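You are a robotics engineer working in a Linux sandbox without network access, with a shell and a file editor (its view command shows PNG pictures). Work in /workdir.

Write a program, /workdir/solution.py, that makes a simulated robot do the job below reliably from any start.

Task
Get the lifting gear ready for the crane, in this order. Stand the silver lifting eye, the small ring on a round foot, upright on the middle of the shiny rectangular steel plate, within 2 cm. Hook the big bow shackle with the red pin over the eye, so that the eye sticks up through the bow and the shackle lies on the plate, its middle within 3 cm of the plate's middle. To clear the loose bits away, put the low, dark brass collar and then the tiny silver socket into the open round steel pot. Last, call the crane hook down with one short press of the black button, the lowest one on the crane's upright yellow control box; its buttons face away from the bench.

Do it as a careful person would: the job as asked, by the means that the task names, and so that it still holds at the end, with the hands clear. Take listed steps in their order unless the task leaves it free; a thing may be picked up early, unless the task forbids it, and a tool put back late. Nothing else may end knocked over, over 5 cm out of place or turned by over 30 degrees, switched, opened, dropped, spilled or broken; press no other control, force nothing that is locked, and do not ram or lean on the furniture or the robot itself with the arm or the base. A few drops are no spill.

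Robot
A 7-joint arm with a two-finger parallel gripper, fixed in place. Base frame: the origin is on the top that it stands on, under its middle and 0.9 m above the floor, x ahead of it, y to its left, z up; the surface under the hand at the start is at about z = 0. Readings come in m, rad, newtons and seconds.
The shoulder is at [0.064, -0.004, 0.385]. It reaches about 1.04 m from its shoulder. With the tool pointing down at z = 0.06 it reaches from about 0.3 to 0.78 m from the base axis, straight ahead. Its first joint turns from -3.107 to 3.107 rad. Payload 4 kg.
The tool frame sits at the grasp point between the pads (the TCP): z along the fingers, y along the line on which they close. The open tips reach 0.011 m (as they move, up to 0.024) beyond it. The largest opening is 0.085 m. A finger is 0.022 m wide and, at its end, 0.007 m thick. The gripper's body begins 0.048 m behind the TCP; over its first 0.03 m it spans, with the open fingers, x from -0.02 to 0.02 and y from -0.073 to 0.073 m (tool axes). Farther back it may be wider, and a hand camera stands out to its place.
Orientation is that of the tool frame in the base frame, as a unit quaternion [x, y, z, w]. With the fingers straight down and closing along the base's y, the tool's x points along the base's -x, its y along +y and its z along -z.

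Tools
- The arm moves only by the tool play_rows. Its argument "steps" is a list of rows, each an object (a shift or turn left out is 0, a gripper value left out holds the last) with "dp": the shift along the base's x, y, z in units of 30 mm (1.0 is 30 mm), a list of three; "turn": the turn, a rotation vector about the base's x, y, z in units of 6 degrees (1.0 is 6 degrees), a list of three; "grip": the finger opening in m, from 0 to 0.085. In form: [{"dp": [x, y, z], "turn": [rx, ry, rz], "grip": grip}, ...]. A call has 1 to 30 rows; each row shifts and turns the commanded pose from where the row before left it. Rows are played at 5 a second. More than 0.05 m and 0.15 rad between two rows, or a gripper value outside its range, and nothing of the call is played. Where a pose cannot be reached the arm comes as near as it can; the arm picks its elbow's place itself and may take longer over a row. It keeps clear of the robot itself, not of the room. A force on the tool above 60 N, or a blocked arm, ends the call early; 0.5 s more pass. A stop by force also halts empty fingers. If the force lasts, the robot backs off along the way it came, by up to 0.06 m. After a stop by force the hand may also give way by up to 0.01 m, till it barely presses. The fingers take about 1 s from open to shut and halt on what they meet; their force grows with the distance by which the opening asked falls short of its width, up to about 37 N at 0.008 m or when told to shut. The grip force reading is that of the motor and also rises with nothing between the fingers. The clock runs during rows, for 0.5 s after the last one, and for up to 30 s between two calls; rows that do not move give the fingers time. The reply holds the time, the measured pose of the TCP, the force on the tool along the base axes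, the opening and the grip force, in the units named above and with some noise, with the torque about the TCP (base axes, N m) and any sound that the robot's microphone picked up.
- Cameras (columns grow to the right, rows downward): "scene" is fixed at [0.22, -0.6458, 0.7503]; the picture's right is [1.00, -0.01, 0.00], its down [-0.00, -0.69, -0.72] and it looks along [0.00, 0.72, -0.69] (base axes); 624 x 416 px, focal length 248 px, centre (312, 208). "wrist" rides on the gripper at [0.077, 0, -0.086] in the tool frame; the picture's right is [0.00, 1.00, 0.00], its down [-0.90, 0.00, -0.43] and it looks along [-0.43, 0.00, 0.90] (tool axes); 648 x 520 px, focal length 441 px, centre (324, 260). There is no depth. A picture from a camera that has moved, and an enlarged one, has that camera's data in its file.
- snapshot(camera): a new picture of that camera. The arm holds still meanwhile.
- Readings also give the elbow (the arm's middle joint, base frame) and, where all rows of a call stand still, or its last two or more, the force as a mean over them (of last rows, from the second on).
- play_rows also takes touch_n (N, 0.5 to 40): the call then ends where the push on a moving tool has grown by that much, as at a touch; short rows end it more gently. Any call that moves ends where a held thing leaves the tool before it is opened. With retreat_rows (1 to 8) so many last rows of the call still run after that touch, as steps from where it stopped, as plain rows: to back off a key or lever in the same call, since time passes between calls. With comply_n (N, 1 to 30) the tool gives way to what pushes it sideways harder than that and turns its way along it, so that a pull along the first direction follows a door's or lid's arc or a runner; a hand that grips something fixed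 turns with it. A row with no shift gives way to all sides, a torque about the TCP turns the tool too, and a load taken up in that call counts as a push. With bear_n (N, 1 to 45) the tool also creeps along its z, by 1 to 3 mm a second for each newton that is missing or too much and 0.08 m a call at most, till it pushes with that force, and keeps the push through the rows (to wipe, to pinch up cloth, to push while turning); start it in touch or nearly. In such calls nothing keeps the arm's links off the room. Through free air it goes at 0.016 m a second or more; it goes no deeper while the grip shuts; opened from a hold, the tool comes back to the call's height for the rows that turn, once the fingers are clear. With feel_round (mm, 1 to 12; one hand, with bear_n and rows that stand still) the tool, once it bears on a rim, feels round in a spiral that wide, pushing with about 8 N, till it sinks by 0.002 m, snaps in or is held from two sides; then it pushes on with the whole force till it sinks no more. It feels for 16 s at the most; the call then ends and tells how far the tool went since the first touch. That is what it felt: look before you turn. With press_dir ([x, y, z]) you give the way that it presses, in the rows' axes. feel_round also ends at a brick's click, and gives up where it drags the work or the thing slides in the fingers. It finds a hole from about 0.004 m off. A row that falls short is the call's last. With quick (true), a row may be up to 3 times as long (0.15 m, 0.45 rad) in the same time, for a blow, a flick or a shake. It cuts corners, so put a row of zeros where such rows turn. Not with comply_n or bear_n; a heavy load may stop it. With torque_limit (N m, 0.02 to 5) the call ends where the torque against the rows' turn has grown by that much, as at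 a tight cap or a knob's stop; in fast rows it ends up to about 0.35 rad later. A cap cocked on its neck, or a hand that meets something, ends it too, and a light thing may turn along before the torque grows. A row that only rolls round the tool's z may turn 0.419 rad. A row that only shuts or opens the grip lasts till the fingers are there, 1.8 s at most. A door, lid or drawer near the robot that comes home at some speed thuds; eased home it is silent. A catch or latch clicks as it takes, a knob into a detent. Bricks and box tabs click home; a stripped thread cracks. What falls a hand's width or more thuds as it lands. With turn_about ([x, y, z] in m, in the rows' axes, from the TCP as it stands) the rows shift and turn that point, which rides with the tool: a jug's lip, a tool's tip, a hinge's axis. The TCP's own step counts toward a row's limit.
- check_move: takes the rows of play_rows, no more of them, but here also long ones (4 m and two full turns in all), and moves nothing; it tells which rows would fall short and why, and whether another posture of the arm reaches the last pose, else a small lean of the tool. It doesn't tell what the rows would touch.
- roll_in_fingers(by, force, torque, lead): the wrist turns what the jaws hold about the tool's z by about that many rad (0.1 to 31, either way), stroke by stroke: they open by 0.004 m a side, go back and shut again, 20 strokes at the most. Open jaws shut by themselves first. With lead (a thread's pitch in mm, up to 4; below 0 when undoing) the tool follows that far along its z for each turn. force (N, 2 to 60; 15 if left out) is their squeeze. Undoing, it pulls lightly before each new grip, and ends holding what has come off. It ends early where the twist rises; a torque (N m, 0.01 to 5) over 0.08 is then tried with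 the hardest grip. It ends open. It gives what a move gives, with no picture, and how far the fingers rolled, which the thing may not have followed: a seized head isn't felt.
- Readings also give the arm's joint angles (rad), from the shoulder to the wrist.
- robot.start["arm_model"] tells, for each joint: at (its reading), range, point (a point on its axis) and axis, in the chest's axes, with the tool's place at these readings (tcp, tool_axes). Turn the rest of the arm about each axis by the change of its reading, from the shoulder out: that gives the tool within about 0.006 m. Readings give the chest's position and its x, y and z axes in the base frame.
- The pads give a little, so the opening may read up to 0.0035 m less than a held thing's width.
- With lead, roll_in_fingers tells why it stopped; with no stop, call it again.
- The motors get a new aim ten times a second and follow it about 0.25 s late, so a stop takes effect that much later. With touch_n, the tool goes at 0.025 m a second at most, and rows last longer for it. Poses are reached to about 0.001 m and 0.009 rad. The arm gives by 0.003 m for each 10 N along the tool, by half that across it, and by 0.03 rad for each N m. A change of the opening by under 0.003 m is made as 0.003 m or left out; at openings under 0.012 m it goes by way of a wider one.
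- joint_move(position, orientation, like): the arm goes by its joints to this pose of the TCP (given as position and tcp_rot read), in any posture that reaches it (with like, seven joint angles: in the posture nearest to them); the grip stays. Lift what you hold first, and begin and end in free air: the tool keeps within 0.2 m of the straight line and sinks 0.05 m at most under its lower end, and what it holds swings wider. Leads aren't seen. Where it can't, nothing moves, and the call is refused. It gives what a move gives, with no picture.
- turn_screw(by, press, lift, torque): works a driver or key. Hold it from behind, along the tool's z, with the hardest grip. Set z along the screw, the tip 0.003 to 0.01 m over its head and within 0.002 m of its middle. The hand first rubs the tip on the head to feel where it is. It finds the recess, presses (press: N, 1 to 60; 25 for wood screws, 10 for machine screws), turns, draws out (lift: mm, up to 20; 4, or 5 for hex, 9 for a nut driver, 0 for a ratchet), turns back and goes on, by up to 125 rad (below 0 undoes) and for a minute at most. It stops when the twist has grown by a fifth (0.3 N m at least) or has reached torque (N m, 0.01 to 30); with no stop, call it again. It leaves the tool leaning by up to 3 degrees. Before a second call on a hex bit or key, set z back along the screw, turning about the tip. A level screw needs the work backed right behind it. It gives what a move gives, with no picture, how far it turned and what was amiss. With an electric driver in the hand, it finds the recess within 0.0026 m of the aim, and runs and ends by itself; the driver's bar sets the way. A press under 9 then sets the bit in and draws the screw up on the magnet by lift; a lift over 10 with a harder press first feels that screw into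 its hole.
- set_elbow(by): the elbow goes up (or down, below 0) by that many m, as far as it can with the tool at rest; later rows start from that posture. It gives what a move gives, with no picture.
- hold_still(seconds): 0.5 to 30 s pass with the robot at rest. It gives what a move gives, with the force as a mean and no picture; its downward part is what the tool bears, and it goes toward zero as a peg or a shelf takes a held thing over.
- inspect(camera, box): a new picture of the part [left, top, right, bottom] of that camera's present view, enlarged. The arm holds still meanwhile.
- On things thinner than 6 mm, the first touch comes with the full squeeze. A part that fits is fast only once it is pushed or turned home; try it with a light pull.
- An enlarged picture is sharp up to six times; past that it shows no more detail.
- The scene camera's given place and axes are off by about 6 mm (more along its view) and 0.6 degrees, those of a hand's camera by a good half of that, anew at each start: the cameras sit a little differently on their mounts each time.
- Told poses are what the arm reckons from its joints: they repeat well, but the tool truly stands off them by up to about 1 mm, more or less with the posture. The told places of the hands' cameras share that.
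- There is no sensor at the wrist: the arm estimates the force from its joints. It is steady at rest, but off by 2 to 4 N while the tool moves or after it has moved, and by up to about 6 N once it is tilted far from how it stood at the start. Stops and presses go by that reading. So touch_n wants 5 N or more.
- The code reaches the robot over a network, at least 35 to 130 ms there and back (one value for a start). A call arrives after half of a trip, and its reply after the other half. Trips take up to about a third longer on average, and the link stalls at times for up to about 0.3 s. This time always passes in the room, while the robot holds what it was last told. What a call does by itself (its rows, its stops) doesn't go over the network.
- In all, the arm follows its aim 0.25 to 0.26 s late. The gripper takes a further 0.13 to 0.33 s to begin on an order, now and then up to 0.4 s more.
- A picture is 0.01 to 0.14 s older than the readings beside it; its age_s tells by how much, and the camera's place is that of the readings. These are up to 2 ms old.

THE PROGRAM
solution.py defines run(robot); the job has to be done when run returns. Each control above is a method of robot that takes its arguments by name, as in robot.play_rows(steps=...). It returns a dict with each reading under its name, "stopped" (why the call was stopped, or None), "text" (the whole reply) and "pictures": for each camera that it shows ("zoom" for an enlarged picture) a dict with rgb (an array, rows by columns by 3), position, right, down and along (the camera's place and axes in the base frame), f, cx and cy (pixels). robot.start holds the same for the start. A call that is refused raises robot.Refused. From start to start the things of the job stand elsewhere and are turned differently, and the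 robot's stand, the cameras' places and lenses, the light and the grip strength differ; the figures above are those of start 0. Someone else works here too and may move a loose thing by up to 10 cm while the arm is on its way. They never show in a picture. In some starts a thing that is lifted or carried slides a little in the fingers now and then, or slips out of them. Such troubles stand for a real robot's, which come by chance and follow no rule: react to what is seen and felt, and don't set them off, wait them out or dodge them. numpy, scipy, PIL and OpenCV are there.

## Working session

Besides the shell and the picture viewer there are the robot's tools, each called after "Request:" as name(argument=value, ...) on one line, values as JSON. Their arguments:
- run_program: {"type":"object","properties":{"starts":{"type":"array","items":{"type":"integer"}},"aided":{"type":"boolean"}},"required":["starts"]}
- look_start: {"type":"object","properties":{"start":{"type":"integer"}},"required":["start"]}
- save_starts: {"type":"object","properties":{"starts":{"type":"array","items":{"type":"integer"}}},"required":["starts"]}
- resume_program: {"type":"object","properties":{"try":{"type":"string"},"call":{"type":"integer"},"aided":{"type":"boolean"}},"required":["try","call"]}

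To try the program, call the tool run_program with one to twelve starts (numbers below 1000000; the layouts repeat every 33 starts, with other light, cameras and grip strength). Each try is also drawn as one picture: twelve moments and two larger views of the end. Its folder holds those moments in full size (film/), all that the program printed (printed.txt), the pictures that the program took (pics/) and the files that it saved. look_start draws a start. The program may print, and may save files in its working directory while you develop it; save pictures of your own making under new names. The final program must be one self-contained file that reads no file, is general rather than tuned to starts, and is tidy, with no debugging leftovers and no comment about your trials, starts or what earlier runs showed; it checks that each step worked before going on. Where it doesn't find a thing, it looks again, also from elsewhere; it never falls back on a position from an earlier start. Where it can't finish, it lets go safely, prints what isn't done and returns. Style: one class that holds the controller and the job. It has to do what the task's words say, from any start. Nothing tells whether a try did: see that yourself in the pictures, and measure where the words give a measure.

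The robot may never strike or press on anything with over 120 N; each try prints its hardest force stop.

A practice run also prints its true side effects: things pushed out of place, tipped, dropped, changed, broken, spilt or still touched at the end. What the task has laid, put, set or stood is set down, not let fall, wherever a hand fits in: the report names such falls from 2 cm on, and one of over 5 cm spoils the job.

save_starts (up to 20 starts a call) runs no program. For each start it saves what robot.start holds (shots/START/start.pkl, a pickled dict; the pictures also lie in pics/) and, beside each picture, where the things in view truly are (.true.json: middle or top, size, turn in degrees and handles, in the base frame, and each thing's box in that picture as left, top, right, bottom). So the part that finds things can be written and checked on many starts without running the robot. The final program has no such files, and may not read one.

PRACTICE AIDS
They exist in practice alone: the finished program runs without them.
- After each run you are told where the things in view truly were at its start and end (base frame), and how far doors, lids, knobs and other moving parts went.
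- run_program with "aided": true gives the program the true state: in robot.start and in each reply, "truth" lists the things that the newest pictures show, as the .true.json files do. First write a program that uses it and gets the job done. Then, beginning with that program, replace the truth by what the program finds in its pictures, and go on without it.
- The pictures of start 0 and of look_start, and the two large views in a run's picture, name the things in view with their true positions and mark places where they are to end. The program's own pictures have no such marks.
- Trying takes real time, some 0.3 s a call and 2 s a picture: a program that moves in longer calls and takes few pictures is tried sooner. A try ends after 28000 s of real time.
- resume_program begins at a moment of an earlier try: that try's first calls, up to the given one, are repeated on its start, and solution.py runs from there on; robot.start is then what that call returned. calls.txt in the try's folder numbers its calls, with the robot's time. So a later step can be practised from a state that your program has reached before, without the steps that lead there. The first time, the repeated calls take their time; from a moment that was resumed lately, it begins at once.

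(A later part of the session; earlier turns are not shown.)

Request:
run_program(starts=[0,1,2,3,4,5,7,8,9,10,12,13], aided=true)

```text
start 0: the program ran to its end; ended at 153 s after 116 calls; force stops 0; side effects: none; picture: runs/010_start0/film.png
truly, at the start (base frame, m): lifting eye middle [0.4, 0.403, 0.031], turned 78.0 degrees; jig plate middle [0.386, 0.151, 0.01], turned -49.0 degrees; big bow shackle middle [0.164, 0.246, 0.014], turned -45.0 degrees; brass collar middle [0.492, 0.349, 0.01], turned 125.0 degrees; oil pot middle [0.58, 0.512, 0.04], turned 130.0 degrees; socket middle [0.57, 0.115, 0.014], turned 60.0 degrees; micrometer middle [0.333, 0.443, 0.008], turned 42.0 degrees; dot marker mark button middle [0.523, 0.601, 0.059], slid to -0.0 (shut 0.0, open 0.005)
truly, at the end (base frame, m): lifting eye middle [0.386, 0.151, 0.051], turned 131.0 degrees; jig plate middle [0.386, 0.151, 0.01], turned -49.0 degrees; big bow shackle middle [0.164, 0.246, 0.014], turned -45.0 degrees; brass collar middle [0.585, 0.513, 0.016], turned 144.0 degrees; oil pot middle [0.58, 0.512, 0.04], turned 130.0 degrees; socket middle [0.565, 0.529, 0.035], turned -142.0 degrees; dot marker mark button middle [0.523, 0.601, 0.059], slid to -0.0 (shut 0.0, open 0.005); dot marker power switch middle [0.626, 0.725, 0.065], turned to 0.0 degrees (shut 0.0, open 90.0); micrometer middle [0.333, 0.443, 0.008], turned 42.0 degrees; paste tin middle [0.205, 0.672, 0.035], turned 42.0 degrees; data plate middle [0.813, 0.785, 0.003], turned 42.0 degrees; data plate middle [0.757, 0.841, 0.003], turned 49.0 degrees
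truly, parts that move: dot marker mark button slides from 0 (shut) to 5 (open) mm: -0 at the start, -0 to -0 on the way, -0 at the end; crane hoist down button slides from 0 (shut) to 5 (open) mm: -0 at the start, -0 to -0 on the way, -0 at the end; dot marker stylus slides from 0 (shut) to 58 (open) mm: 0 at the start, 0 to 0 on the way, 0 at the end; crane hoist up button slides from 0 (shut) to 5 (open) mm: -0 at the start, -0 to -0 on the way, -0 at the end; crane emergency stop slides from 0 (shut) to 12 (open) mm: 0 at the start, 0 to 0 on the way, 0 at the end; dot marker power switch turns from 0 (shut) to 90 (open) degrees: 0 at the start, 0 to 0 on the way, 0 at the end; main bench gauge drawer slides from 0 (shut) to 400 (open) mm: 0 at the start, 0 to 0 on the way, 0 at the end

start 1: the program ran to its end; ended at 188 s after 125 calls; force stops 0; side effects: none; picture: runs/010_start1/film.png
truly, at the start (base frame, m): lifting eye middle [0.386, 0.181, 0.031], turned 43.0 degrees; jig plate middle [0.184, -0.271, 0.01], turned -85.0 degrees; big bow shackle middle [0.443, -0.176, 0.014], turned -90.0 degrees; brass collar middle [0.722, -0.105, 0.01], turned 72.0 degrees; oil pot middle [0.767, -0.245, 0.04], turned 38.0 degrees; socket middle [0.396, -0.353, 0.014], turned 69.0 degrees; crane hoist down button middle [0.558, -0.494, 0.16], slid to -0.0 (shut 0.0, open 0.005); dot marker mark button middle [0.745, 0.005, 0.059], slid to -0.0 (shut 0.0, open 0.005); dot marker stylus middle [0.83, 0.07, 0.174], slid to 0.0 (shut 0.0, open 0.058); micrometer middle [0.398, 0.094, 0.008], turned -3.0 degrees; crane hoist up button middle [0.558, -0.494, 0.23], slid to -0.0 (shut 0.0, open 0.005); crane emergency stop middle [0.558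, -0.52, 0.31], slid to 0.0 (shut 0.0, open 0.012); paste tin middle [0.57, 0.28, 0.035], turned -3.0 degrees; dot marker power switch middle [0.905, 0.02, 0.065], turned to 0.0 degrees (shut 0.0, open 90.0)
truly, at the end (base frame, m): lifting eye middle [0.185, -0.271, 0.051], turned -85.0 degrees; jig plate middle [0.184, -0.271, 0.01], turned -85.0 degrees; big bow shackle middle [0.184, -0.259, 0.034], turned -85.0 degrees; brass collar middle [0.783, -0.253, 0.016], turned 178.0 degrees; oil pot middle [0.767, -0.246, 0.04], turned 37.0 degrees; socket middle [0.75, -0.237, 0.014], turned -122.0 degrees; crane hoist down button middle [0.558, -0.494, 0.16], slid to -0.0 (shut 0.0, open 0.005); dot marker mark button middle [0.745, 0.005, 0.059], slid to -0.0 (shut 0.0, open 0.005); crane hoist up button middle [0.558, -0.494, 0.23], slid to -0.0 (shut 0.0, open 0.005); dot marker stylus middle [0.83, 0.07, 0.174], slid to 0.0 (shut 0.0, open 0.058); crane emergency stop middle [0.558, -0.52, 0.31], slid to 0.0 (shut 0.0, open 0.012); dot marker power switch middle [0.905, 0.02, 0.065], turned to 0.0 degrees (shut 0.0, open 90.0)
truly, parts that move: crane hoist down button slides from 0 (shut) to 5 (open) mm: -0 at the start, -0 to -0 on the way, -0 at the end; dot marker mark button slides from 0 (shut) to 5 (open) mm: -0 at the start, -0 to -0 on the way, -0 at the end; dot marker stylus slides from 0 (shut) to 58 (open) mm: 0 at the start, 0 to 0 on the way, 0 at the end; crane hoist up button slides from 0 (shut) to 5 (open) mm: -0 at the start, -0 to -0 on the way, -0 at the end; crane emergency stop slides from 0 (shut) to 12 (open) mm: 0 at the start, 0 to 0 on the way, 0 at the end; dot marker power switch turns from 0 (shut) to 90 (open) degrees: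 0 at the start, 0 to 0 on the way, 0 at the end; main bench gauge drawer slides from 0 (shut) to 400 (open) mm: 0 at the start, 0 to 0 on the way, 0 at the end; main bench drill drawer slides from 0 (shut) to 400 (open) mm: 0 at the start, 0 to 0 on the way, 0 at the end

start 2: the program ran to its end; ended at 171 s after 124 calls; force stops 0; side effects: none; picture: runs/010_start2/film.png
truly, at the start (base frame, m): lifting eye middle [0.512, -0.058, 0.031], turned 36.0 degrees; jig plate middle [0.42, -0.291, 0.01], turned 0.0 degrees; big bow shackle middle [0.375, -0.122, 0.014], turned -90.0 degrees; brass collar middle [0.601, 0.013, 0.01], turned 74.0 degrees; oil pot middle [0.786, -0.109, 0.04], turned -69.0 degrees; socket middle [0.747, -0.208, 0.014], turned 117.0 degrees; crane hoist down button middle [0.558, -0.444, 0.16], slid to -0.0 (shut 0.0, open 0.005); crane hoist up button middle [0.558, -0.444, 0.23], slid to -0.0 (shut 0.0, open 0.005); crane emergency stop middle [0.558, -0.47, 0.31], slid to 0.0 (shut 0.0, open 0.012); micrometer middle [0.498, 0.053, 0.008], turned -3.0 degrees; dot marker mark button middle [0.745, 0.055, 0.059], slid to -0.0 (shut 0.0, open 0.005)
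truly, at the end (base frame, m): lifting eye middle [0.42, -0.292, 0.051], turned -1.0 degrees; jig plate middle [0.42, -0.291, 0.01], turned 0.0 degrees; big bow shackle middle [0.409, -0.292, 0.034], turned -1.0 degrees; brass collar middle [0.789, -0.098, 0.016], turned -111.0 degrees; oil pot middle [0.786, -0.109, 0.04], turned -69.0 degrees; socket middle [0.792, -0.128, 0.014], turned 9.0 degrees; crane hoist down button middle [0.558, -0.444, 0.16], slid to -0.0 (shut 0.0, open 0.005); dot marker stylus middle [0.83, 0.12, 0.174], slid to 0.0 (shut 0.0, open 0.058); dot marker mark button middle [0.745, 0.055, 0.059], slid to -0.0 (shut 0.0, open 0.005); dot marker power switch middle [0.905, 0.07, 0.065], turned to 0.0 degrees (shut 0.0, open 90.0); data plate middle [1.08, -0.02, 0.003], turned -3.0 degrees; data plate middle [1.08, 0.06, 0.003], turned 4.0 degrees; micrometer middle [0.498, 0.053, 0.008], turned -3.0 degrees; crane hoist up button middle [0.558, -0.444, 0.23], slid to -0.0 (shut 0.0, open 0.005)
truly, parts that move: crane hoist down button slides from 0 (shut) to 5 (open) mm: -0 at the start, -0 to -0 on the way, -0 at the end; crane hoist up button slides from 0 (shut) to 5 (open) mm: -0 at the start, -0 to -0 on the way, -0 at the end; crane emergency stop slides from 0 (shut) to 12 (open) mm: 0 at the start, 0 to 0 on the way, 0 at the end; dot marker mark button slides from 0 (shut) to 5 (open) mm: -0 at the start, -0 to -0 on the way, -0 at the end; dot marker power switch turns from 0 (shut) to 90 (open) degrees: 0 at the start, 0 to 0 on the way, 0 at the end; main bench gauge drawer slides from 0 (shut) to 400 (open) mm: 0 at the start, 0 to 0 on the way, 0 at the end; dot marker stylus slides from 0 (shut) to 58 (open) mm: 0 at the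 start, 0 to 0 on the way, 0 at the end

start 3: the program ran to its end; ended at 196 s after 140 calls; force stops 0; side effects: none; picture: runs/010_start3/film.png
truly, at the start (base frame, m): lifting eye middle [0.56, -0.05, 0.031], turned -109.0 degrees; jig plate middle [0.309, -0.257, 0.01], turned 1.0 degrees; big bow shackle middle [0.402, -0.077, 0.014], turned -90.0 degrees; brass collar middle [0.659, 0.042, 0.01], turned 79.0 degrees; oil pot middle [0.859, -0.08, 0.04], turned -146.0 degrees; socket middle [0.66, -0.34, 0.014], turned -62.0 degrees; crane hoist down button middle [0.558, -0.494, 0.16], slid to -0.0 (shut 0.0, open 0.005); crane emergency stop middle [0.558, -0.52, 0.31], slid to 0.0 (shut 0.0, open 0.012); crane hoist up button middle [0.558, -0.494, 0.23], slid to -0.0 (shut 0.0, open 0.005)
truly, at the end (base frame, m): lifting eye middle [0.309, -0.257, 0.051], turned -179.0 degrees; jig plate middle [0.309, -0.257, 0.01], turned 1.0 degrees; big bow shackle middle [0.32, -0.257, 0.034], turned -178.0 degrees; brass collar middle [0.875, -0.09, 0.016], turned -155.0 degrees; oil pot middle [0.86, -0.082, 0.04], turned -147.0 degrees; socket middle [0.843, -0.089, 0.014], turned -83.0 degrees; crane hoist down button middle [0.558, -0.494, 0.16], slid to -0.0 (shut 0.0, open 0.005); dot marker stylus middle [0.83, 0.07, 0.174], slid to 0.0 (shut 0.0, open 0.058); dot marker mark button middle [0.745, 0.005, 0.059], slid to -0.0 (shut 0.0, open 0.005); dot marker power switch middle [0.905, 0.02, 0.065], turned to 0.0 degrees (shut 0.0, open 90.0); data plate middle [1.08, -0.07, 0.003], turned -3.0 degrees; data plate middle [1.08, 0.01, 0.003], turned 4.0 degrees; micrometer middle [0.498, 0.061, 0.008], turned -3.0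 degrees
truly, parts that move: crane hoist down button slides from 0 (shut) to 5 (open) mm: -0 at the start, -0 to -0 on the way, -0 at the end; crane emergency stop slides from 0 (shut) to 12 (open) mm: 0 at the start, 0 to 0 on the way, 0 at the end; crane hoist up button slides from 0 (shut) to 5 (open) mm: -0 at the start, -0 to -0 on the way, -0 at the end; dot marker stylus slides from 0 (shut) to 58 (open) mm: 0 at the start, 0 to 0 on the way, 0 at the end; dot marker mark button slides from 0 (shut) to 5 (open) mm: -0 at the start, -0 to -0 on the way, -0 at the end; dot marker power switch turns from 0 (shut) to 90 (open) degrees: 0 at the start, 0 to 0 on the way, 0 at the end; main bench gauge drawer slides from 0 (shut) to 400 (open) mm: 0 at the start, 0 to 0 on the way, 0 at the end

start 4: the program ran to its end; ended at 260 s after 187 calls; force stops 0; side effects: none; picture: runs/010_start4/film.png
truly, at the start (base frame, m): lifting eye middle [0.416, 0.26, 0.031], turned 72.0 degrees; jig plate middle [0.295, -0.008, 0.01], turned 129.0 degrees; big bow shackle middle [0.196, 0.189, 0.014], turned -45.0 degrees; brass collar middle [0.604, 0.549, 0.01], turned 71.0 degrees; oil pot middle [0.76, 0.496, 0.04], turned -105.0 degrees; socket middle [0.612, 0.283, 0.014], turned 29.0 degrees; micrometer middle [0.291, 0.414, 0.008], turned 42.0 degrees; crane hoist up button middle [0.708, 0.081, 0.23], slid to -0.0 (shut 0.0, open 0.005); dot marker mark button middle [0.488, 0.566, 0.059], slid to -0.0 (shut 0.0, open 0.005); crane emergency stop middle [0.727, 0.062, 0.31], slid to 0.0 (shut 0.0, open 0.012)
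truly, at the end (base frame, m): lifting eye middle [0.297, -0.007, 0.051], turned 128.0 degrees; jig plate middle [0.295, -0.008, 0.01], turned 129.0 degrees; big bow shackle middle [0.183, 0.174, 0.014], turned -42.0 degrees; brass collar middle [0.778, 0.495, 0.016], turned 77.0 degrees; oil pot middle [0.76, 0.496, 0.04], turned -105.0 degrees; socket middle [0.746, 0.504, 0.014], turned 81.0 degrees; dot marker power switch middle [0.591, 0.689, 0.065], turned to 0.0 degrees (shut 0.0, open 90.0); data plate middle [0.778, 0.749, 0.003], turned 42.0 degrees; data plate middle [0.721, 0.806, 0.003], turned 49.0 degrees; crane hoist up button middle [0.708, 0.081, 0.23], slid to -0.0 (shut 0.0, open 0.005); crane emergency stop middle [0.727, 0.062, 0.31], slid to 0.0 (shut 0.0, open 0.012)
truly, parts that move: crane hoist up button slides from 0 (shut) to 5 (open) mm: -0 at the start, -0 to -0 on the way, -0 at the end; dot marker mark button slides from 0 (shut) to 5 (open) mm: -0 at the start, -0 to -0 on the way, -0 at the end; crane emergency stop slides from 0 (shut) to 12 (open) mm: 0 at the start, 0 to 0 on the way, 0 at the end; crane hoist down button slides from 0 (shut) to 5 (open) mm: -0 at the start, -0 to -0 on the way, -0 at the end; dot marker power switch turns from 0 (shut) to 90 (open) degrees: 0 at the start, 0 to 0 on the way, 0 at the end; main bench gauge drawer slides from 0 (shut) to 400 (open) mm: 0 at the start, 0 to 0 on the way, 0 at the end; dot marker stylus slides from 0 (shut) to 58 (open) mm: 0 at the start, 0 to 0 on the way, 0 at the end; demagnetiser power switch turns from 0 (shut) to 90 (open) degrees: 90 at the start, 90 to 90 on the way, 90 at the end

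start 5: the program ran to its end; ended at 212 s after 159 calls; force stops 1, the hardest at 166 N; side effects: crane swivel was changed; pressed on crane swivel with the arm or base; picture: runs/010_start5/film.png
truly, at the start (base frame, m): lifting eye middle [0.543, 0.15, 0.031], turned 90.0 degrees; jig plate middle [0.333, -0.101, 0.01], turned 129.0 degrees; big bow shackle middle [0.271, 0.111, 0.014], turned -90.0 degrees; brass collar middle [0.607, 0.114, 0.01], turned 113.0 degrees; oil pot middle [0.872, -0.164, 0.04], turned 175.0 degrees; socket middle [0.566, 0.045, 0.014], turned -90.0 degrees; crane hoist down button middle [0.458, -0.294, 0.16], slid to -0.0 (shut 0.0, open 0.005); crane emergency stop middle [0.458, -0.32, 0.31], slid to 0.0 (shut 0.0, open 0.012); crane hoist up button middle [0.458, -0.294, 0.23], slid to -0.0 (shut 0.0, open 0.005)
truly, at the end (base frame, m): lifting eye middle [0.333, -0.101, 0.051], turned -51.0 degrees; jig plate middle [0.333, -0.101, 0.01], turned 129.0 degrees; big bow shackle middle [0.326, -0.092, 0.034], turned -51.0 degrees; brass collar middle [0.886, -0.171, 0.016], turned -177.0 degrees; oil pot middle [0.872, -0.164, 0.04], turned 175.0 degrees; socket middle [0.873, -0.141, 0.014], turned -85.0 degrees; crane hoist down button middle [0.458, -0.294, 0.16], slid to -0.0 (shut 0.0, open 0.005); dot marker power switch middle [0.805, 0.22, 0.065], turned to 0.0 degrees (shut 0.0, open 90.0); crane hoist up button middle [0.458, -0.294, 0.23], slid to -0.0 (shut 0.0, open 0.005); dot marker stylus middle [0.73, 0.27, 0.174], slid to 0.0 (shut 0.0, open 0.058); crane emergency stop middle [0.458, -0.32, 0.31], slid to 0.0 (shut 0.0, open 0.012)
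truly, parts that move: crane hoist down button slides from 0 (shut) to 5 (open) mm: -0 at the start, -0 to -0 on the way, -0 at the end; crane emergency stop slides from 0 (shut) to 12 (open) mm: 0 at the start, 0 to 0 on the way, 0 at the end; crane hoist up button slides from 0 (shut) to 5 (open) mm: -0 at the start, -0 to -0 on the way, -0 at the end; dot marker stylus slides from 0 (shut) to 58 (open) mm: 0 at the start, 0 to 0 on the way, 0 at the end; dot marker mark button slides from 0 (shut) to 5 (open) mm: -0 at the start, -0 to -0 on the way, -0 at the end; dot marker power switch turns from 0 (shut) to 90 (open) degrees: 0 at the start, 0 to 0 on the way, 0 at the end; main bench gauge drawer slides from 0 (shut) to 400 (open) mm: 0 at the start, 0 to 0 on the way, 0 at the end

start 7: the program ran to its end; ended at 172 s after 122 calls; force stops 0; side effects: none; picture: runs/010_start7/film.png
truly, at the start (base frame, m): lifting eye middle [0.497, 0.497, 0.031], turned 135.0 degrees; jig plate middle [0.463, 0.061, 0.01], turned 58.0 degrees; big bow shackle middle [0.275, 0.186, 0.014], turned -45.0 degrees; brass collar middle [0.582, 0.457, 0.01], turned -11.0 degrees; oil pot middle [0.7, 0.416, 0.04], turned 64.0 degrees; crane hoist down button middle [0.743, 0.116, 0.16], slid to -0.0 (shut 0.0, open 0.005); crane emergency stop middle [0.762, 0.098, 0.31], slid to 0.0 (shut 0.0, open 0.012)
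truly, at the end (base frame, m): lifting eye middle [0.463, 0.061, 0.051], turned 59.0 degrees; jig plate middle [0.463, 0.061, 0.01], turned 58.0 degrees; big bow shackle middle [0.47, 0.071, 0.034], turned -121.0 degrees; brass collar middle [0.692, 0.432, 0.016], turned 95.0 degrees; oil pot middle [0.699, 0.415, 0.04], turned 64.0 degrees; socket middle [0.726, 0.414, 0.02], turned 165.0 degrees; crane emergency stop middle [0.762, 0.098, 0.31], slid to 0.0 (shut 0.0, open 0.012); dot marker power switch middle [0.626, 0.725, 0.065], turned to 0.0 degrees (shut 0.0, open 90.0); micrometer middle [0.373, 0.576, 0.008], turned 42.0 degrees
truly, parts that move: crane hoist down button slides from 0 (shut) to 5 (open) mm: -0 at the start, -0 to -0 on the way, -0 at the end; crane emergency stop slides from 0 (shut) to 12 (open) mm: 0 at the start, 0 to 0 on the way, 0 at the end; crane hoist up button slides from 0 (shut) to 5 (open) mm: -0 at the start, -0 to -0 on the way, -0 at the end; dot marker power switch turns from 0 (shut) to 90 (open) degrees: 0 at the start, 0 to 0 on the way, 0 at the end; dot marker mark button slides from 0 (shut) to 5 (open) mm: -0 at the start, -0 to -0 on the way, -0 at the end; main bench gauge drawer slides from 0 (shut) to 400 (open) mm: 0 at the start, 0 to 0 on the way, 0 at the end; main bench drill drawer slides from 0 (shut) to 400 (open) mm: 0 at the start, 0 to 0 on the way, 0 at the end

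start 8: the program crashed; ended at 130 s after 107 calls; force stops 0; side effects: none; picture: runs/010_start8/film.png
truly, at the start (base frame, m): lifting eye middle [0.486, -0.027, 0.031], turned -46.0 degrees; jig plate middle [0.326, -0.274, 0.01], turned -173.0 degrees; big bow shackle middle [0.315, 0.025, 0.014], turned -90.0 degrees; brass collar middle [0.517, 0.07, 0.01], turned -26.0 degrees; oil pot middle [0.891, -0.219, 0.04], turned 81.0 degrees; socket middle [0.473, -0.266, 0.014], turned -164.0 degrees; crane hoist down button middle [0.558, -0.444, 0.16], slid to -0.0 (shut 0.0, open 0.005); crane emergency stop middle [0.558, -0.47, 0.31], slid to 0.0 (shut 0.0, open 0.012); crane hoist up button middle [0.558, -0.444, 0.23], slid to -0.0 (shut 0.0, open 0.005)
truly, at the end (base frame, m): 
truly, parts that move: crane hoist down button slides from 0 (shut) to 5 (open) mm: -0 at the start, -0 to -0 on the way, -0 at the end; crane emergency stop slides from 0 (shut) to 12 (open) mm: 0 at the start, 0 to 0 on the way, 0 at the end; crane hoist up button slides from 0 (shut) to 5 (open) mm: -0 at the start, -0 to -0 on the way, -0 at the end; dot marker mark button slides from 0 (shut) to 5 (open) mm: -0 at the start, -0 to -0 on the way, -0 at the end; dot marker stylus slides from 0 (shut) to 58 (open) mm: 0 at the start, 0 to 0 on the way, 0 at the end; dot marker power switch turns from 0 (shut) to 90 (open) degrees: 0 at the start, 0 to 0 on the way, 0 at the end; main bench gauge drawer slides from 0 (shut) to 400 (open) mm: 0 at the start, 0 to 0 on the way, 0 at the end
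Traceback (most recent call last):
  File "solution.py", line 767, in run
    job.run()
    ~~~~~~~^^
  File "solution.py", line 657, in run
    self.look_at(name)
    ~~~~~~~~~~~~^^^^^^
  File "solution.py", line 724, in look_at
    s.view(place_of(s.things[name]) + 0.02 * UP, 0.33 if name == 'plate' else 0.27)
                    ~~~~~~~~^^^^^^
KeyError: 'collar'

start 9: the program ran to its end; ended at 179 s after 125 calls; force stops 0; side effects: none; picture: runs/010_start9/film.png
truly, at the start (base frame, m): lifting eye middle [0.519, -0.113, 0.031], turned -163.0 degrees; jig plate middle [0.19, -0.201, 0.01], turned 88.0 degrees; big bow shackle middle [0.372, -0.038, 0.014], turned -90.0 degrees; brass collar middle [0.596, 0.081, 0.01], turned 108.0 degrees; oil pot middle [0.693, -0.223, 0.04], turned -142.0 degrees; socket middle [0.815, -0.264, 0.014], turned 20.0 degrees; crane hoist down button middle [0.558, -0.494, 0.16], slid to -0.0 (shut 0.0, open 0.005); dot marker mark button middle [0.745, 0.005, 0.059], slid to -0.0 (shut 0.0, open 0.005); micrometer middle [0.498, 0.177, 0.008], turned -3.0 degrees; dot marker stylus middle [0.83, 0.07, 0.174], slid to 0.0 (shut 0.0, open 0.058)
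truly, at the end (base frame, m): lifting eye middle [0.191, -0.203, 0.051], turned -93.0 degrees; jig plate middle [0.19, -0.201, 0.01], turned 88.0 degrees; big bow shackle middle [0.191, -0.215, 0.034], turned 88.0 degrees; brass collar middle [0.695, -0.224, 0.016], turned 60.0 degrees; oil pot middle [0.693, -0.223, 0.04], turned -142.0 degrees; socket middle [0.67, -0.234, 0.037], turned 77.0 degrees; crane hoist down button middle [0.558, -0.494, 0.16], slid to -0.0 (shut 0.0, open 0.005); crane hoist up button middle [0.558, -0.494, 0.23], slid to -0.0 (shut 0.0, open 0.005); crane emergency stop middle [0.558, -0.52, 0.31], slid to 0.0 (shut 0.0, open 0.012); dot marker mark button middle [0.745, 0.005, 0.059], slid to -0.0 (shut 0.0, open 0.005); dot marker stylus middle [0.83, 0.07, 0.174], slid to 0.0 (shut 0.0, open 0.058); dot marker power switch middle [0.905, 0.02, 0.065], turned to 0.0 degrees (shut 0.0, open 90.0)
truly, parts that move: crane hoist down button slides from 0 (shut) to 5 (open) mm: -0 at the start, -0 to -0 on the way, -0 at the end; dot marker mark button slides from 0 (shut) to 5 (open) mm: -0 at the start, -0 to -0 on the way, -0 at the end; dot marker stylus slides from 0 (shut) to 58 (open) mm: 0 at the start, 0 to 0 on the way, 0 at the end; crane hoist up button slides from 0 (shut) to 5 (open) mm: -0 at the start, -0 to -0 on the way, -0 at the end; crane emergency stop slides from 0 (shut) to 12 (open) mm: 0 at the start, 0 to 0 on the way, 0 at the end; dot marker power switch turns from 0 (shut) to 90 (open) degrees: 0 at the start, 0 to 0 on the way, 0 at the end; main bench gauge drawer slides from 0 (shut) to 400 (open) mm: 0 at the start, 0 to 0 on the way, 0 at the end; main bench drill drawer slides from 0 (shut) to 400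 (open) mm: 0 at the start, 0 to 0 on the way, 0 at the end

start 10: the program ran to its end; ended at 310 s after 225 calls; force stops 0; side effects: lifting eye tipped; lifting eye was dropped, not set down; picture: runs/010_start10/film.png
truly, at the start (base frame, m): lifting eye middle [0.498, -0.035, 0.031], turned 67.0 degrees; jig plate middle [0.238, -0.305, 0.01], turned 24.0 degrees; big bow shackle middle [0.381, -0.117, 0.014], turned -135.0 degrees; brass collar middle [0.396, -0.39, 0.01], turned 153.0 degrees; oil pot middle [0.63, -0.631, 0.04], turned -131.0 degrees; socket middle [0.47, -0.401, 0.014], turned -49.0 degrees; crane emergency stop middle [0.169, -0.55, 0.31], slid to 0.0 (shut 0.0, open 0.012); dot marker mark button middle [0.672, -0.311, 0.059], slid to -0.0 (shut 0.0, open 0.005); dot marker stylus middle [0.778, -0.325, 0.174], slid to 0.0 (shut 0.0, open 0.058)
truly, at the end (base frame, m): lifting eye middle [0.413, 0.028, 0.016], turned 78.0 degrees; jig plate middle [0.238, -0.305, 0.01], turned 24.0 degrees; big bow shackle middle [0.405, 0.019, 0.031], turned 23.0 degrees; brass collar middle [0.626, -0.638, 0.016], turned -16.0 degrees; oil pot middle [0.636, -0.633, 0.04], turned -130.0 degrees; socket middle [0.659, -0.641, 0.02], turned -138.0 degrees; dot marker power switch middle [0.796, -0.413, 0.065], turned to 0.0 degrees (shut 0.0, open 90.0); data plate middle [0.856, -0.601, 0.003], turned -48.0 degrees; dot marker stylus middle [0.778, -0.325, 0.174], slid to 0.0 (shut 0.0, open 0.058); dot marker mark button middle [0.672, -0.311, 0.059], slid to -0.0 (shut 0.0, open 0.005); data plate middle [0.912, -0.544, 0.003], turned -41.0 degrees
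truly, parts that move: crane emergency stop slides from 0 (shut) to 12 (open) mm: 0 at the start, 0 to 0 on the way, 0 at the end; dot marker mark button slides from 0 (shut) to 5 (open) mm: -0 at the start, -0 to -0 on the way, -0 at the end; dot marker stylus slides from 0 (shut) to 58 (open) mm: 0 at the start, 0 to 0 on the way, 0 at the end; dot marker power switch turns from 0 (shut) to 90 (open) degrees: 0 at the start, 0 to 0 on the way, 0 at the end

start 12: the program ran to its end; ended at 199 s after 142 calls; force stops 0; side effects: none; picture: runs/010_start12/film.png
truly, at the start (base frame, m): lifting eye middle [0.357, 0.202, 0.031], turned -53.0 degrees; jig plate middle [0.263, -0.25, 0.01], turned -4.0 degrees; big bow shackle middle [0.33, -0.074, 0.014], turned -90.0 degrees; brass collar middle [0.474, -0.012, 0.01], turned 122.0 degrees; oil pot middle [0.688, -0.291, 0.04], turned 11.0 degrees; socket middle [0.746, -0.139, 0.014], turned 177.0 degrees; crane hoist down button middle [0.558, -0.494, 0.16], slid to -0.0 (shut 0.0, open 0.005); paste tin middle [0.57, 0.28, 0.035], turned -3.0 degrees; micrometer middle [0.498, 0.192, 0.008], turned -3.0 degrees; dot marker stylus middle [0.83, 0.07, 0.174], slid to 0.0 (shut 0.0, open 0.058); wire brush middle [0.25, 0.3, 0.02], turned 0.0 degrees; dot marker mark button middle [0.745, 0.005, 0.059], slid to -0.0 (shut 0.0, open 0.005)
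truly, at the end (base frame, m): lifting eye middle [0.264, -0.251, 0.051], turned 175.0 degrees; jig plate middle [0.263, -0.25, 0.01], turned -4.0 degrees; big bow shackle middle [0.254, -0.251, 0.035], turned -4.0 degrees; brass collar middle [0.693, -0.282, 0.016], turned -77.0 degrees; oil pot middle [0.687, -0.291, 0.04], turned 11.0 degrees; socket middle [0.684, -0.312, 0.02], turned 1.0 degrees; crane hoist down button middle [0.558, -0.494, 0.16], slid to -0.0 (shut 0.0, open 0.005); crane hoist up button middle [0.558, -0.494, 0.23], slid to -0.0 (shut 0.0, open 0.005); crane emergency stop middle [0.558, -0.52, 0.31], slid to 0.0 (shut 0.0, open 0.012); dot marker mark button middle [0.745, 0.005, 0.059], slid to -0.0 (shut 0.0, open 0.005); dot marker stylus middle [0.83, 0.07, 0.174], slid to 0.0 (shut 0.0, open 0.058); dot marker power switch middle [0.905, 0.02, 0.065], turned to 0.0 degrees (shut 0.0, open 90.0)
truly, parts that move: crane hoist down button slides from 0 (shut) to 5 (open) mm: -0 at the start, -0 to -0 on the way, -0 at the end; dot marker stylus slides from 0 (shut) to 58 (open) mm: 0 at the start, 0 to 0 on the way, 0 at the end; dot marker mark button slides from 0 (shut) to 5 (open) mm: -0 at the start, -0 to -0 on the way, -0 at the end; crane hoist up button slides from 0 (shut) to 5 (open) mm: -0 at the start, -0 to -0 on the way, -0 at the end; crane emergency stop slides from 0 (shut) to 12 (open) mm: 0 at the start, 0 to 0 on the way, 0 at the end; dot marker power switch turns from 0 (shut) to 90 (open) degrees: 0 at the start, 0 to 0 on the way, 0 at the end; main bench gauge drawer slides from 0 (shut) to 400 (open) mm: 0 at the start, 0 to 0 on the way, 0 at the end

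start 13: the program ran to its end; ended at 164 s after 124 calls; force stops 1, the hardest at 86 N; side effects: none; picture: runs/010_start13/film.png
truly, at the start (base frame, m): lifting eye middle [0.366, -0.176, 0.031], turned 52.0 degrees; jig plate middle [0.231, -0.27, 0.01], turned 52.0 degrees; big bow shackle middle [0.362, -0.021, 0.014], turned -135.0 degrees; brass collar middle [0.424, -0.198, 0.01], turned 39.0 degrees; oil pot middle [0.696, -0.578, 0.04], turned -56.0 degrees; socket middle [0.542, -0.522, 0.014], turned -44.0 degrees; crane hoist down button middle [0.187, -0.531, 0.16], slid to -0.0 (shut 0.0, open 0.005)
truly, at the end (base frame, m): lifting eye middle [0.232, -0.271, 0.051], turned 52.0 degrees; jig plate middle [0.231, -0.27, 0.01], turned 52.0 degrees; big bow shackle middle [0.24, -0.261, 0.034], turned -129.0 degrees; brass collar middle [0.701, -0.6, 0.022], turned 8.0 degrees; oil pot middle [0.697, -0.579, 0.04], turned -56.0 degrees; socket middle [0.722, -0.57, 0.02], turned -118.0 degrees; dot marker power switch middle [0.795, -0.414, 0.065], turned to 0.0 degrees (shut 0.0, open 90.0); data plate middle [0.856, -0.601, 0.003], turned -48.0 degrees; dot marker mark button middle [0.672, -0.311, 0.059], slid to -0.0 (shut 0.0, open 0.005); data plate middle [0.912, -0.544, 0.003], turned -41.0 degrees
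truly, parts that move: crane hoist down button slides from 0 (shut) to 5 (open) mm: -0 at the start, -0 to -0 on the way, -0 at the end; crane emergency stop slides from 0 (shut) to 12 (open) mm: 0 at the start, 0 to 0 on the way, 0 at the end; crane hoist up button slides from 0 (shut) to 5 (open) mm: -0 at the start, -0 to -0 on the way, -0 at the end; dot marker mark button slides from 0 (shut) to 5 (open) mm: -0 at the start, -0 to -0 on the way, -0 at the end; dot marker power switch turns from 0 (shut) to 90 (open) degrees: 0 at the start, 0 to 0 on the way, 0 at the end; dot marker stylus slides from 0 (shut) to 58 (open) mm: 0 at the start, 0 to 0 on the way, 0 at the end; demagnetiser power switch turns from 0 (shut) to 90 (open) degrees: 90 at the start, 90 to 90 on the way, 90 at the end
```

```bash
cd /workdir/runs && for i in 0 4; do echo "--- $i"; grep -i -E "shackle|travel|MOVED|LOST" 010_start$i/notes.txt | cut -c1-200 | head -16; done; for i in 5 13; do echo "--- $i"; grep -E "travel|MOVED|LOST|press" 010_start$i/notes.txt | cut -c1-260; done; echo --- 8; tail -12 010_start8/notes.txt | cut -c1-200; echo --- 10; head -24 010_start10/notes.txt | cut -c1-200
```

```text
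--- 0
51 grasp plan shackle False r0.28 z0.017 tw-117 lean-10,-14 off 350.9mm 173.3deg op 0.0456 Fz -0.2 q 
  ==  shackle [-222.   95.    4.] tilt 3 yaw -45.0
57 grasp plan shackle False r0.28 z0.017 tw-117 lean-10,-14 off 352.4mm 163.1deg op 0.0456 Fz 0.5 q 
  ==  shackle [-222.   95.    4.] tilt 3 yaw -45.0
63 grasp plan shackle False r0.28 z0.017 tw-117 lean-10,-14 off 352.6mm 159.4deg op 0.0456 Fz 1.0 q 
  ==  shackle [-222.   95.    4.] tilt 3 yaw -45.0
   MOVED 70.1 data plate [0.813, 0.785, 0.003] [0.757, 0.841, 0.003] 49.0 0
   MOVED None data plate [0.757, 0.841, 0.003] [0.813, 0.785, 0.003] 42.0 0
   MOVED None data plate [0.813, 0.785, 0.003] [0.757, 0.841, 0.003] 49.0 0
   MOVED None data plate [0.757, 0.841, 0.003] [0.813, 0.785, 0.003] 42.0 0
   MOVED None data plate [0.813, 0.785, 0.003] [0.757, 0.841, 0.003] 49.0 0
   MOVED 72.1 data plate [0.757, 0.841, 0.003] [0.813, 0.785, 0.003] 42.0 0
   MOVED 72.1 data plate [0.813, 0.785, 0.003] [0.757, 0.841, 0.003] 49.0 0
   MOVED 94.9 data plate [0.757, 0.841, 0.003] [0.813, 0.785, 0.003] 42.0 0
   MOVED 94.9 data plate [0.813, 0.785, 0.003] [0.757, 0.841, 0.003] 49.0 0
   MOVED 97.5 data plate [0.757, 0.841, 0.003] [0.813, 0.785, 0.003] 42.0 0
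--- 4
40 travel stopped in row 11: the held thing left the tool; the commanded pose is 0.0000 r0.24 z0.142 tw131 lean-2,0 off 69.4mm 15.1deg op 0.0 Fz 0.0 q [0.2, 0.5, 0.1, 2.3, -0.1, 0.3, 2.0]
40 LOST eye op 0.0 Fz 0.0 q 
   MOVED 57.2 lifting eye [0.373, 0.08, 0.031] [0.397, 0.123, 0.031] 103.0 0
   MOVED 59.8 lifting eye [0.397, 0.123, 0.031] [0.413, 0.151, 0.031] 103.0 0
97 grasp plan shackle True r0.24 z0.017 tw-103 lean-1,6 off 334.7mm 167.9deg op 0.0456 Fz -0.5 q 
110 gripped shackle None r0.24 z0.017 tw-103 lean-1,6 off 41.4mm 0.1deg op 0.0 Fz -0.4 q 
  ==  shackle [-99. 197.   4.] tilt 3 yaw -45.0
124 grasp plan shackle True r0.24 z0.017 tw-103 lean-1,6 off 294.3mm 87.9deg op 0.0852 Fz 0.3 q 
137 gripped shackle None r0.24 z0.017 tw-103 lean-1,6 off 35.6mm 0.8deg op 0.0 Fz 24.8 q 
  ==  shackle [-112.  182.    4.] tilt 3 yaw -42.0
147 grasp plan shackle False r0.22 z0.017 tw-101 lean-0,18 off 299.4mm 106.2deg op 0.0852 Fz 0.3 q 
  ==  shackle [-112.  182.    4.] tilt 3 yaw -42.0
   MOVED 154.7 data plate [0.778, 0.749, 0.003] [0.721, 0.806, 0.003] 49.0 0
   MOVED None data plate [0.721, 0.806, 0.003] [0.778, 0.749, 0.003] 42.0 0
   MOVED None data plate [0.778, 0.749, 0.003] [0.721, 0.806, 0.003] 49.0 0
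   MOVED None data plate [0.721, 0.806, 0.003] [0.778, 0.749, 0.003] 42.0 0
--- 5
   MOVED None data plate [0.98, 0.13, 0.003] [0.98, 0.21, 0.003] 4.0 0
   MOVED None data plate [0.98, 0.21, 0.003] [0.98, 0.13, 0.003] -3.0 0
   MOVED None data plate [0.98, 0.13, 0.003] [0.98, 0.21, 0.003] 4.0 0
   MOVED None data plate [0.98, 0.21, 0.003] [0.98, 0.13, 0.003] -3.0 0
   MOVED None data plate [0.98, 0.13, 0.003] [0.98, 0.21, 0.003] 4.0 0
   MOVED None data plate [0.98, 0.21, 0.003] [0.98, 0.13, 0.003] -3.0 0
   MOVED None data plate [0.98, 0.13, 0.003] [0.98, 0.21, 0.003] 4.0 0
200 press plan True r0.51 z0.164 tw-25 lean-10,66 off 435.6mm 82.9deg [ 0.47  0.79 -0.39] op 0.0 Fz 0.6 q 
202 travel stopped in row 8: the force on the tool passed its limit at 166 N (the 70.6783 r0.55 z0.184 tw-16 lean-20,64 off 306.2mm 78.1deg op 0.0 Fz 0.8 q [-0.9, 1.1, -0.6, 1.3, 0.1, 0.5, 0.5]
206 pressed None None op 0.0 Fz 2.1 q 
--- 13
   MOVED None data plate [0.856, -0.601, 0.003] [0.912, -0.544, 0.003] -41.0 0
   MOVED None data plate [0.912, -0.544, 0.003] [0.856, -0.601, 0.003] -48.0 0
   MOVED None data plate [0.856, -0.601, 0.003] [0.912, -0.544, 0.003] -41.0 0
   MOVED 84.6 data plate [0.912, -0.544, 0.003] [0.856, -0.601, 0.003] -48.0 0
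   MOVED 84.6 data plate [0.856, -0.601, 0.003] [0.912, -0.544, 0.003] -41.0 0
   MOVED 110.4 data plate [0.912, -0.544, 0.003] [0.856, -0.601, 0.003] -48.0 0
   MOVED 110.4 data plate [0.856, -0.601, 0.003] [0.912, -0.544, 0.003] -41.0 0
   MOVED 112.4 data plate [0.912, -0.544, 0.003] [0.856, -0.601, 0.003] -48.0 0
   MOVED 112.4 data plate [0.856, -0.601, 0.003] [0.912, -0.544, 0.003] -41.0 0
   MOVED None data plate [0.912, -0.544, 0.003] [0.856, -0.601, 0.003] -48.0 0
   MOVED None data plate [0.856, -0.601, 0.003] [0.912, -0.544, 0.003] -41.0 0
   MOVED None data plate [0.912, -0.544, 0.003] [0.856, -0.601, 0.003] -48.0 0
   MOVED None data plate [0.856, -0.601, 0.003] [0.912, -0.544, 0.003] -41.0 0
   MOVED 115.0 data plate [0.912, -0.544, 0.003] [0.856, -0.601, 0.003] -48.0 0
   MOVED 115.0 data plate [0.856, -0.601, 0.003] [0.912, -0.544, 0.003] -41.0 0
   MOVED None data plate [0.912, -0.544, 0.003] [0.856, -0.601, 0.003] -48.0 0
   MOVED None data plate [0.856, -0.601, 0.003] [0.912, -0.544, 0.003] -41.0 0
   MOVED None data plate [0.912, -0.544, 0.003] [0.856, -0.601, 0.003] -48.0 0
   MOVED None data plate [0.856, -0.601, 0.003] [0.912, -0.544, 0.003] -41.0 0
   MOVED 117.6 data plate [0.912, -0.544, 0.003] [0.856, -0.601, 0.003] -48.0 0
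   MOVED 117.6 data plate [0.856, -0.601, 0.003] [0.912, -0.544, 0.003] -41.0 0
   MOVED 119.6 data plate [0.912, -0.544, 0.003] [0.856, -0.601, 0.003] -48.0 0
   MOVED 119.6 data plate [0.856, -0.601, 0.003] [0.912, -0.544, 0.003] -41.0 0
   MOVED None data plate [0.912, -0.544, 0.003] [0.856, -0.601, 0.003] -48.0 0
150 press plan True r0.56 z0.163 tw-26 lean-2,71 off 523.2mm 86.7deg [ 0.51  0.8  -0.33] op 0.0 Fz -0.4 q 
153 travel stopped in row 11: the force on the tool passed its limit at 86 N (the 63.3033 r0.59 z0.180 tw-18 lean-12,70 off 337.5mm 76.8deg op 0.0 Fz -0.3 q [-1.7, 1.3, -1.0, 1.1, 0.5, 0.6, 0.3]
157 pressed None None op 0.0 Fz 0.0 q 
--- 8
   MOVED None data plate [1.08, -0.02, 0.003] [1.08, 0.06, 0.003] 4.0 0
   MOVED None data plate [1.08, 0.06, 0.003] [1.08, -0.02, 0.003] -3.0 0
   MOVED None data plate [1.08, -0.02, 0.003] [1.08, 0.06, 0.003] 4.0 0
84 grasp plan collar True r0.46 z0.034 tw-19 lean-0,0 off 452.7mm 27.9deg op 0.0847 Fz -0.8 q 
   MOVED 85.1 data plate [1.08, 0.06, 0.003] [1.08, -0.02, 0.003] -3.0 0
   MOVED 85.1 data plate [1.08, -0.02, 0.003] [1.08, 0.06, 0.003] 4.0 0
95 gripped collar None r0.46 z0.034 tw-19 lean-0,0 off 1.1mm 0.5deg op 0.0348 Fz 0.2 q 
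97 release plan True r0.85 z0.076 tw9 lean27,5 off 466.1mm 27.7deg [0.007 0.002 0.046] op 0.0348 Fz -2.0 q 
   heard thud 99.2
99 travel stopped in row 4: the held thing left the tool; the commanded pose is  0.0000 r0.82 z0.190 tw9 lean27,6 off 375.4mm 23.5deg op 0.0 Fz 2.1 q [-0.1, 0.8, -0.2, 1.6, 0.2, 0.7, -0.4]
99 LOST collar op 0.0 Fz 2.1 q 
cpu 5 time 130.2
--- 10
18 grasp plan eye True r0.44 z0.052 tw-108 lean0,0 off 392.4mm 21.7deg op 0.0851 Fz -0.2 q 
30 gripped eye None r0.44 z0.052 tw-108 lean0,0 off 0.9mm 0.4deg op 0.0129 Fz 1.4 q 
32 LOST eye op 0.0 Fz -0.8 q 
  ==  eye [202. 309.   4.] tilt 104 yaw 67.0
48 grasp plan eye True r0.38 z0.035 tw-114 lean0,0 off 411.3mm 77.6deg op 0.0851 Fz -0.7 q 
60 gripped eye stopped in row 3: the force on the tool changed by as much as was aske r0.38 z0.035 tw-114 lean0,0 off 28.8mm 0.5deg op 0.0 Fz 6.1 q 
  ==  eye [182. 318.   4.] tilt 104 yaw 67.0
69 grasp plan eye True r0.36 z0.035 tw-115 lean0,0 off 416.9mm 86.2deg op 0.0389 Fz 0.4 q 
81 gripped eye stopped in row 2: the force on the tool changed by as much as was aske r0.36 z0.035 tw-115 lean0,0 off 26.8mm 0.4deg op 0.0 Fz 1.4 q 
  ==  eye [184. 317.   4.] tilt 104 yaw 67.0
88 grasp plan shackle True r0.35 z0.018 tw-118 lean0,0 off 216.3mm 19.6deg op 0.0389 Fz 0.4 q 
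100 gripped shackle None r0.35 z0.018 tw-118 lean0,0 off 0.5mm 0.0deg op 0.0762 Fz 0.2 q 
    in hand shackle [22. -0.  2.] tilt 6 op 0.0759 gf 33.1
102 shackle plan False r0.39 z0.001 tw-155 lean3,-1 off 182.3mm 15.9deg op 0.0759 Fz -13.8 q 
    in hand shackle [21.  0.  2.] tilt 5 op 0.0759 gf 33.1
    in hand shackle [22. -0.  2.] tilt 5 op 0.0759 gf 33.2
110 lowered 0.0334 op 0.0755 Fz -12.3 q 
    in hand shackle [23.  1.  0.] tilt 13 op 0.0755 gf 30.6
  ==  shackle [195. 323.  20.] tilt 10 yaw -150.0
  ==  eye in bow [ 19. -10. -16.] 104
116 grasp plan shackle True r0.39 z0.033 tw-154 lean-0,0 off 135.7mm 23.6deg op 0.0851 Fz 0.7 q 
126 gripped shackle None r0.39 z0.033 tw-154 lean-0,0 off 0.2mm 0.3deg op 0.0762 Fz -0.3 q 
    in hand shackle [21.  0.  2.] tilt 22 op 0.0759 gf 33.8
128 shackle plan False r0.32 z0.001 tw27 lean-3,1 off 146.3mm 176.9deg op 0.0759 Fz -14.5 q 
```

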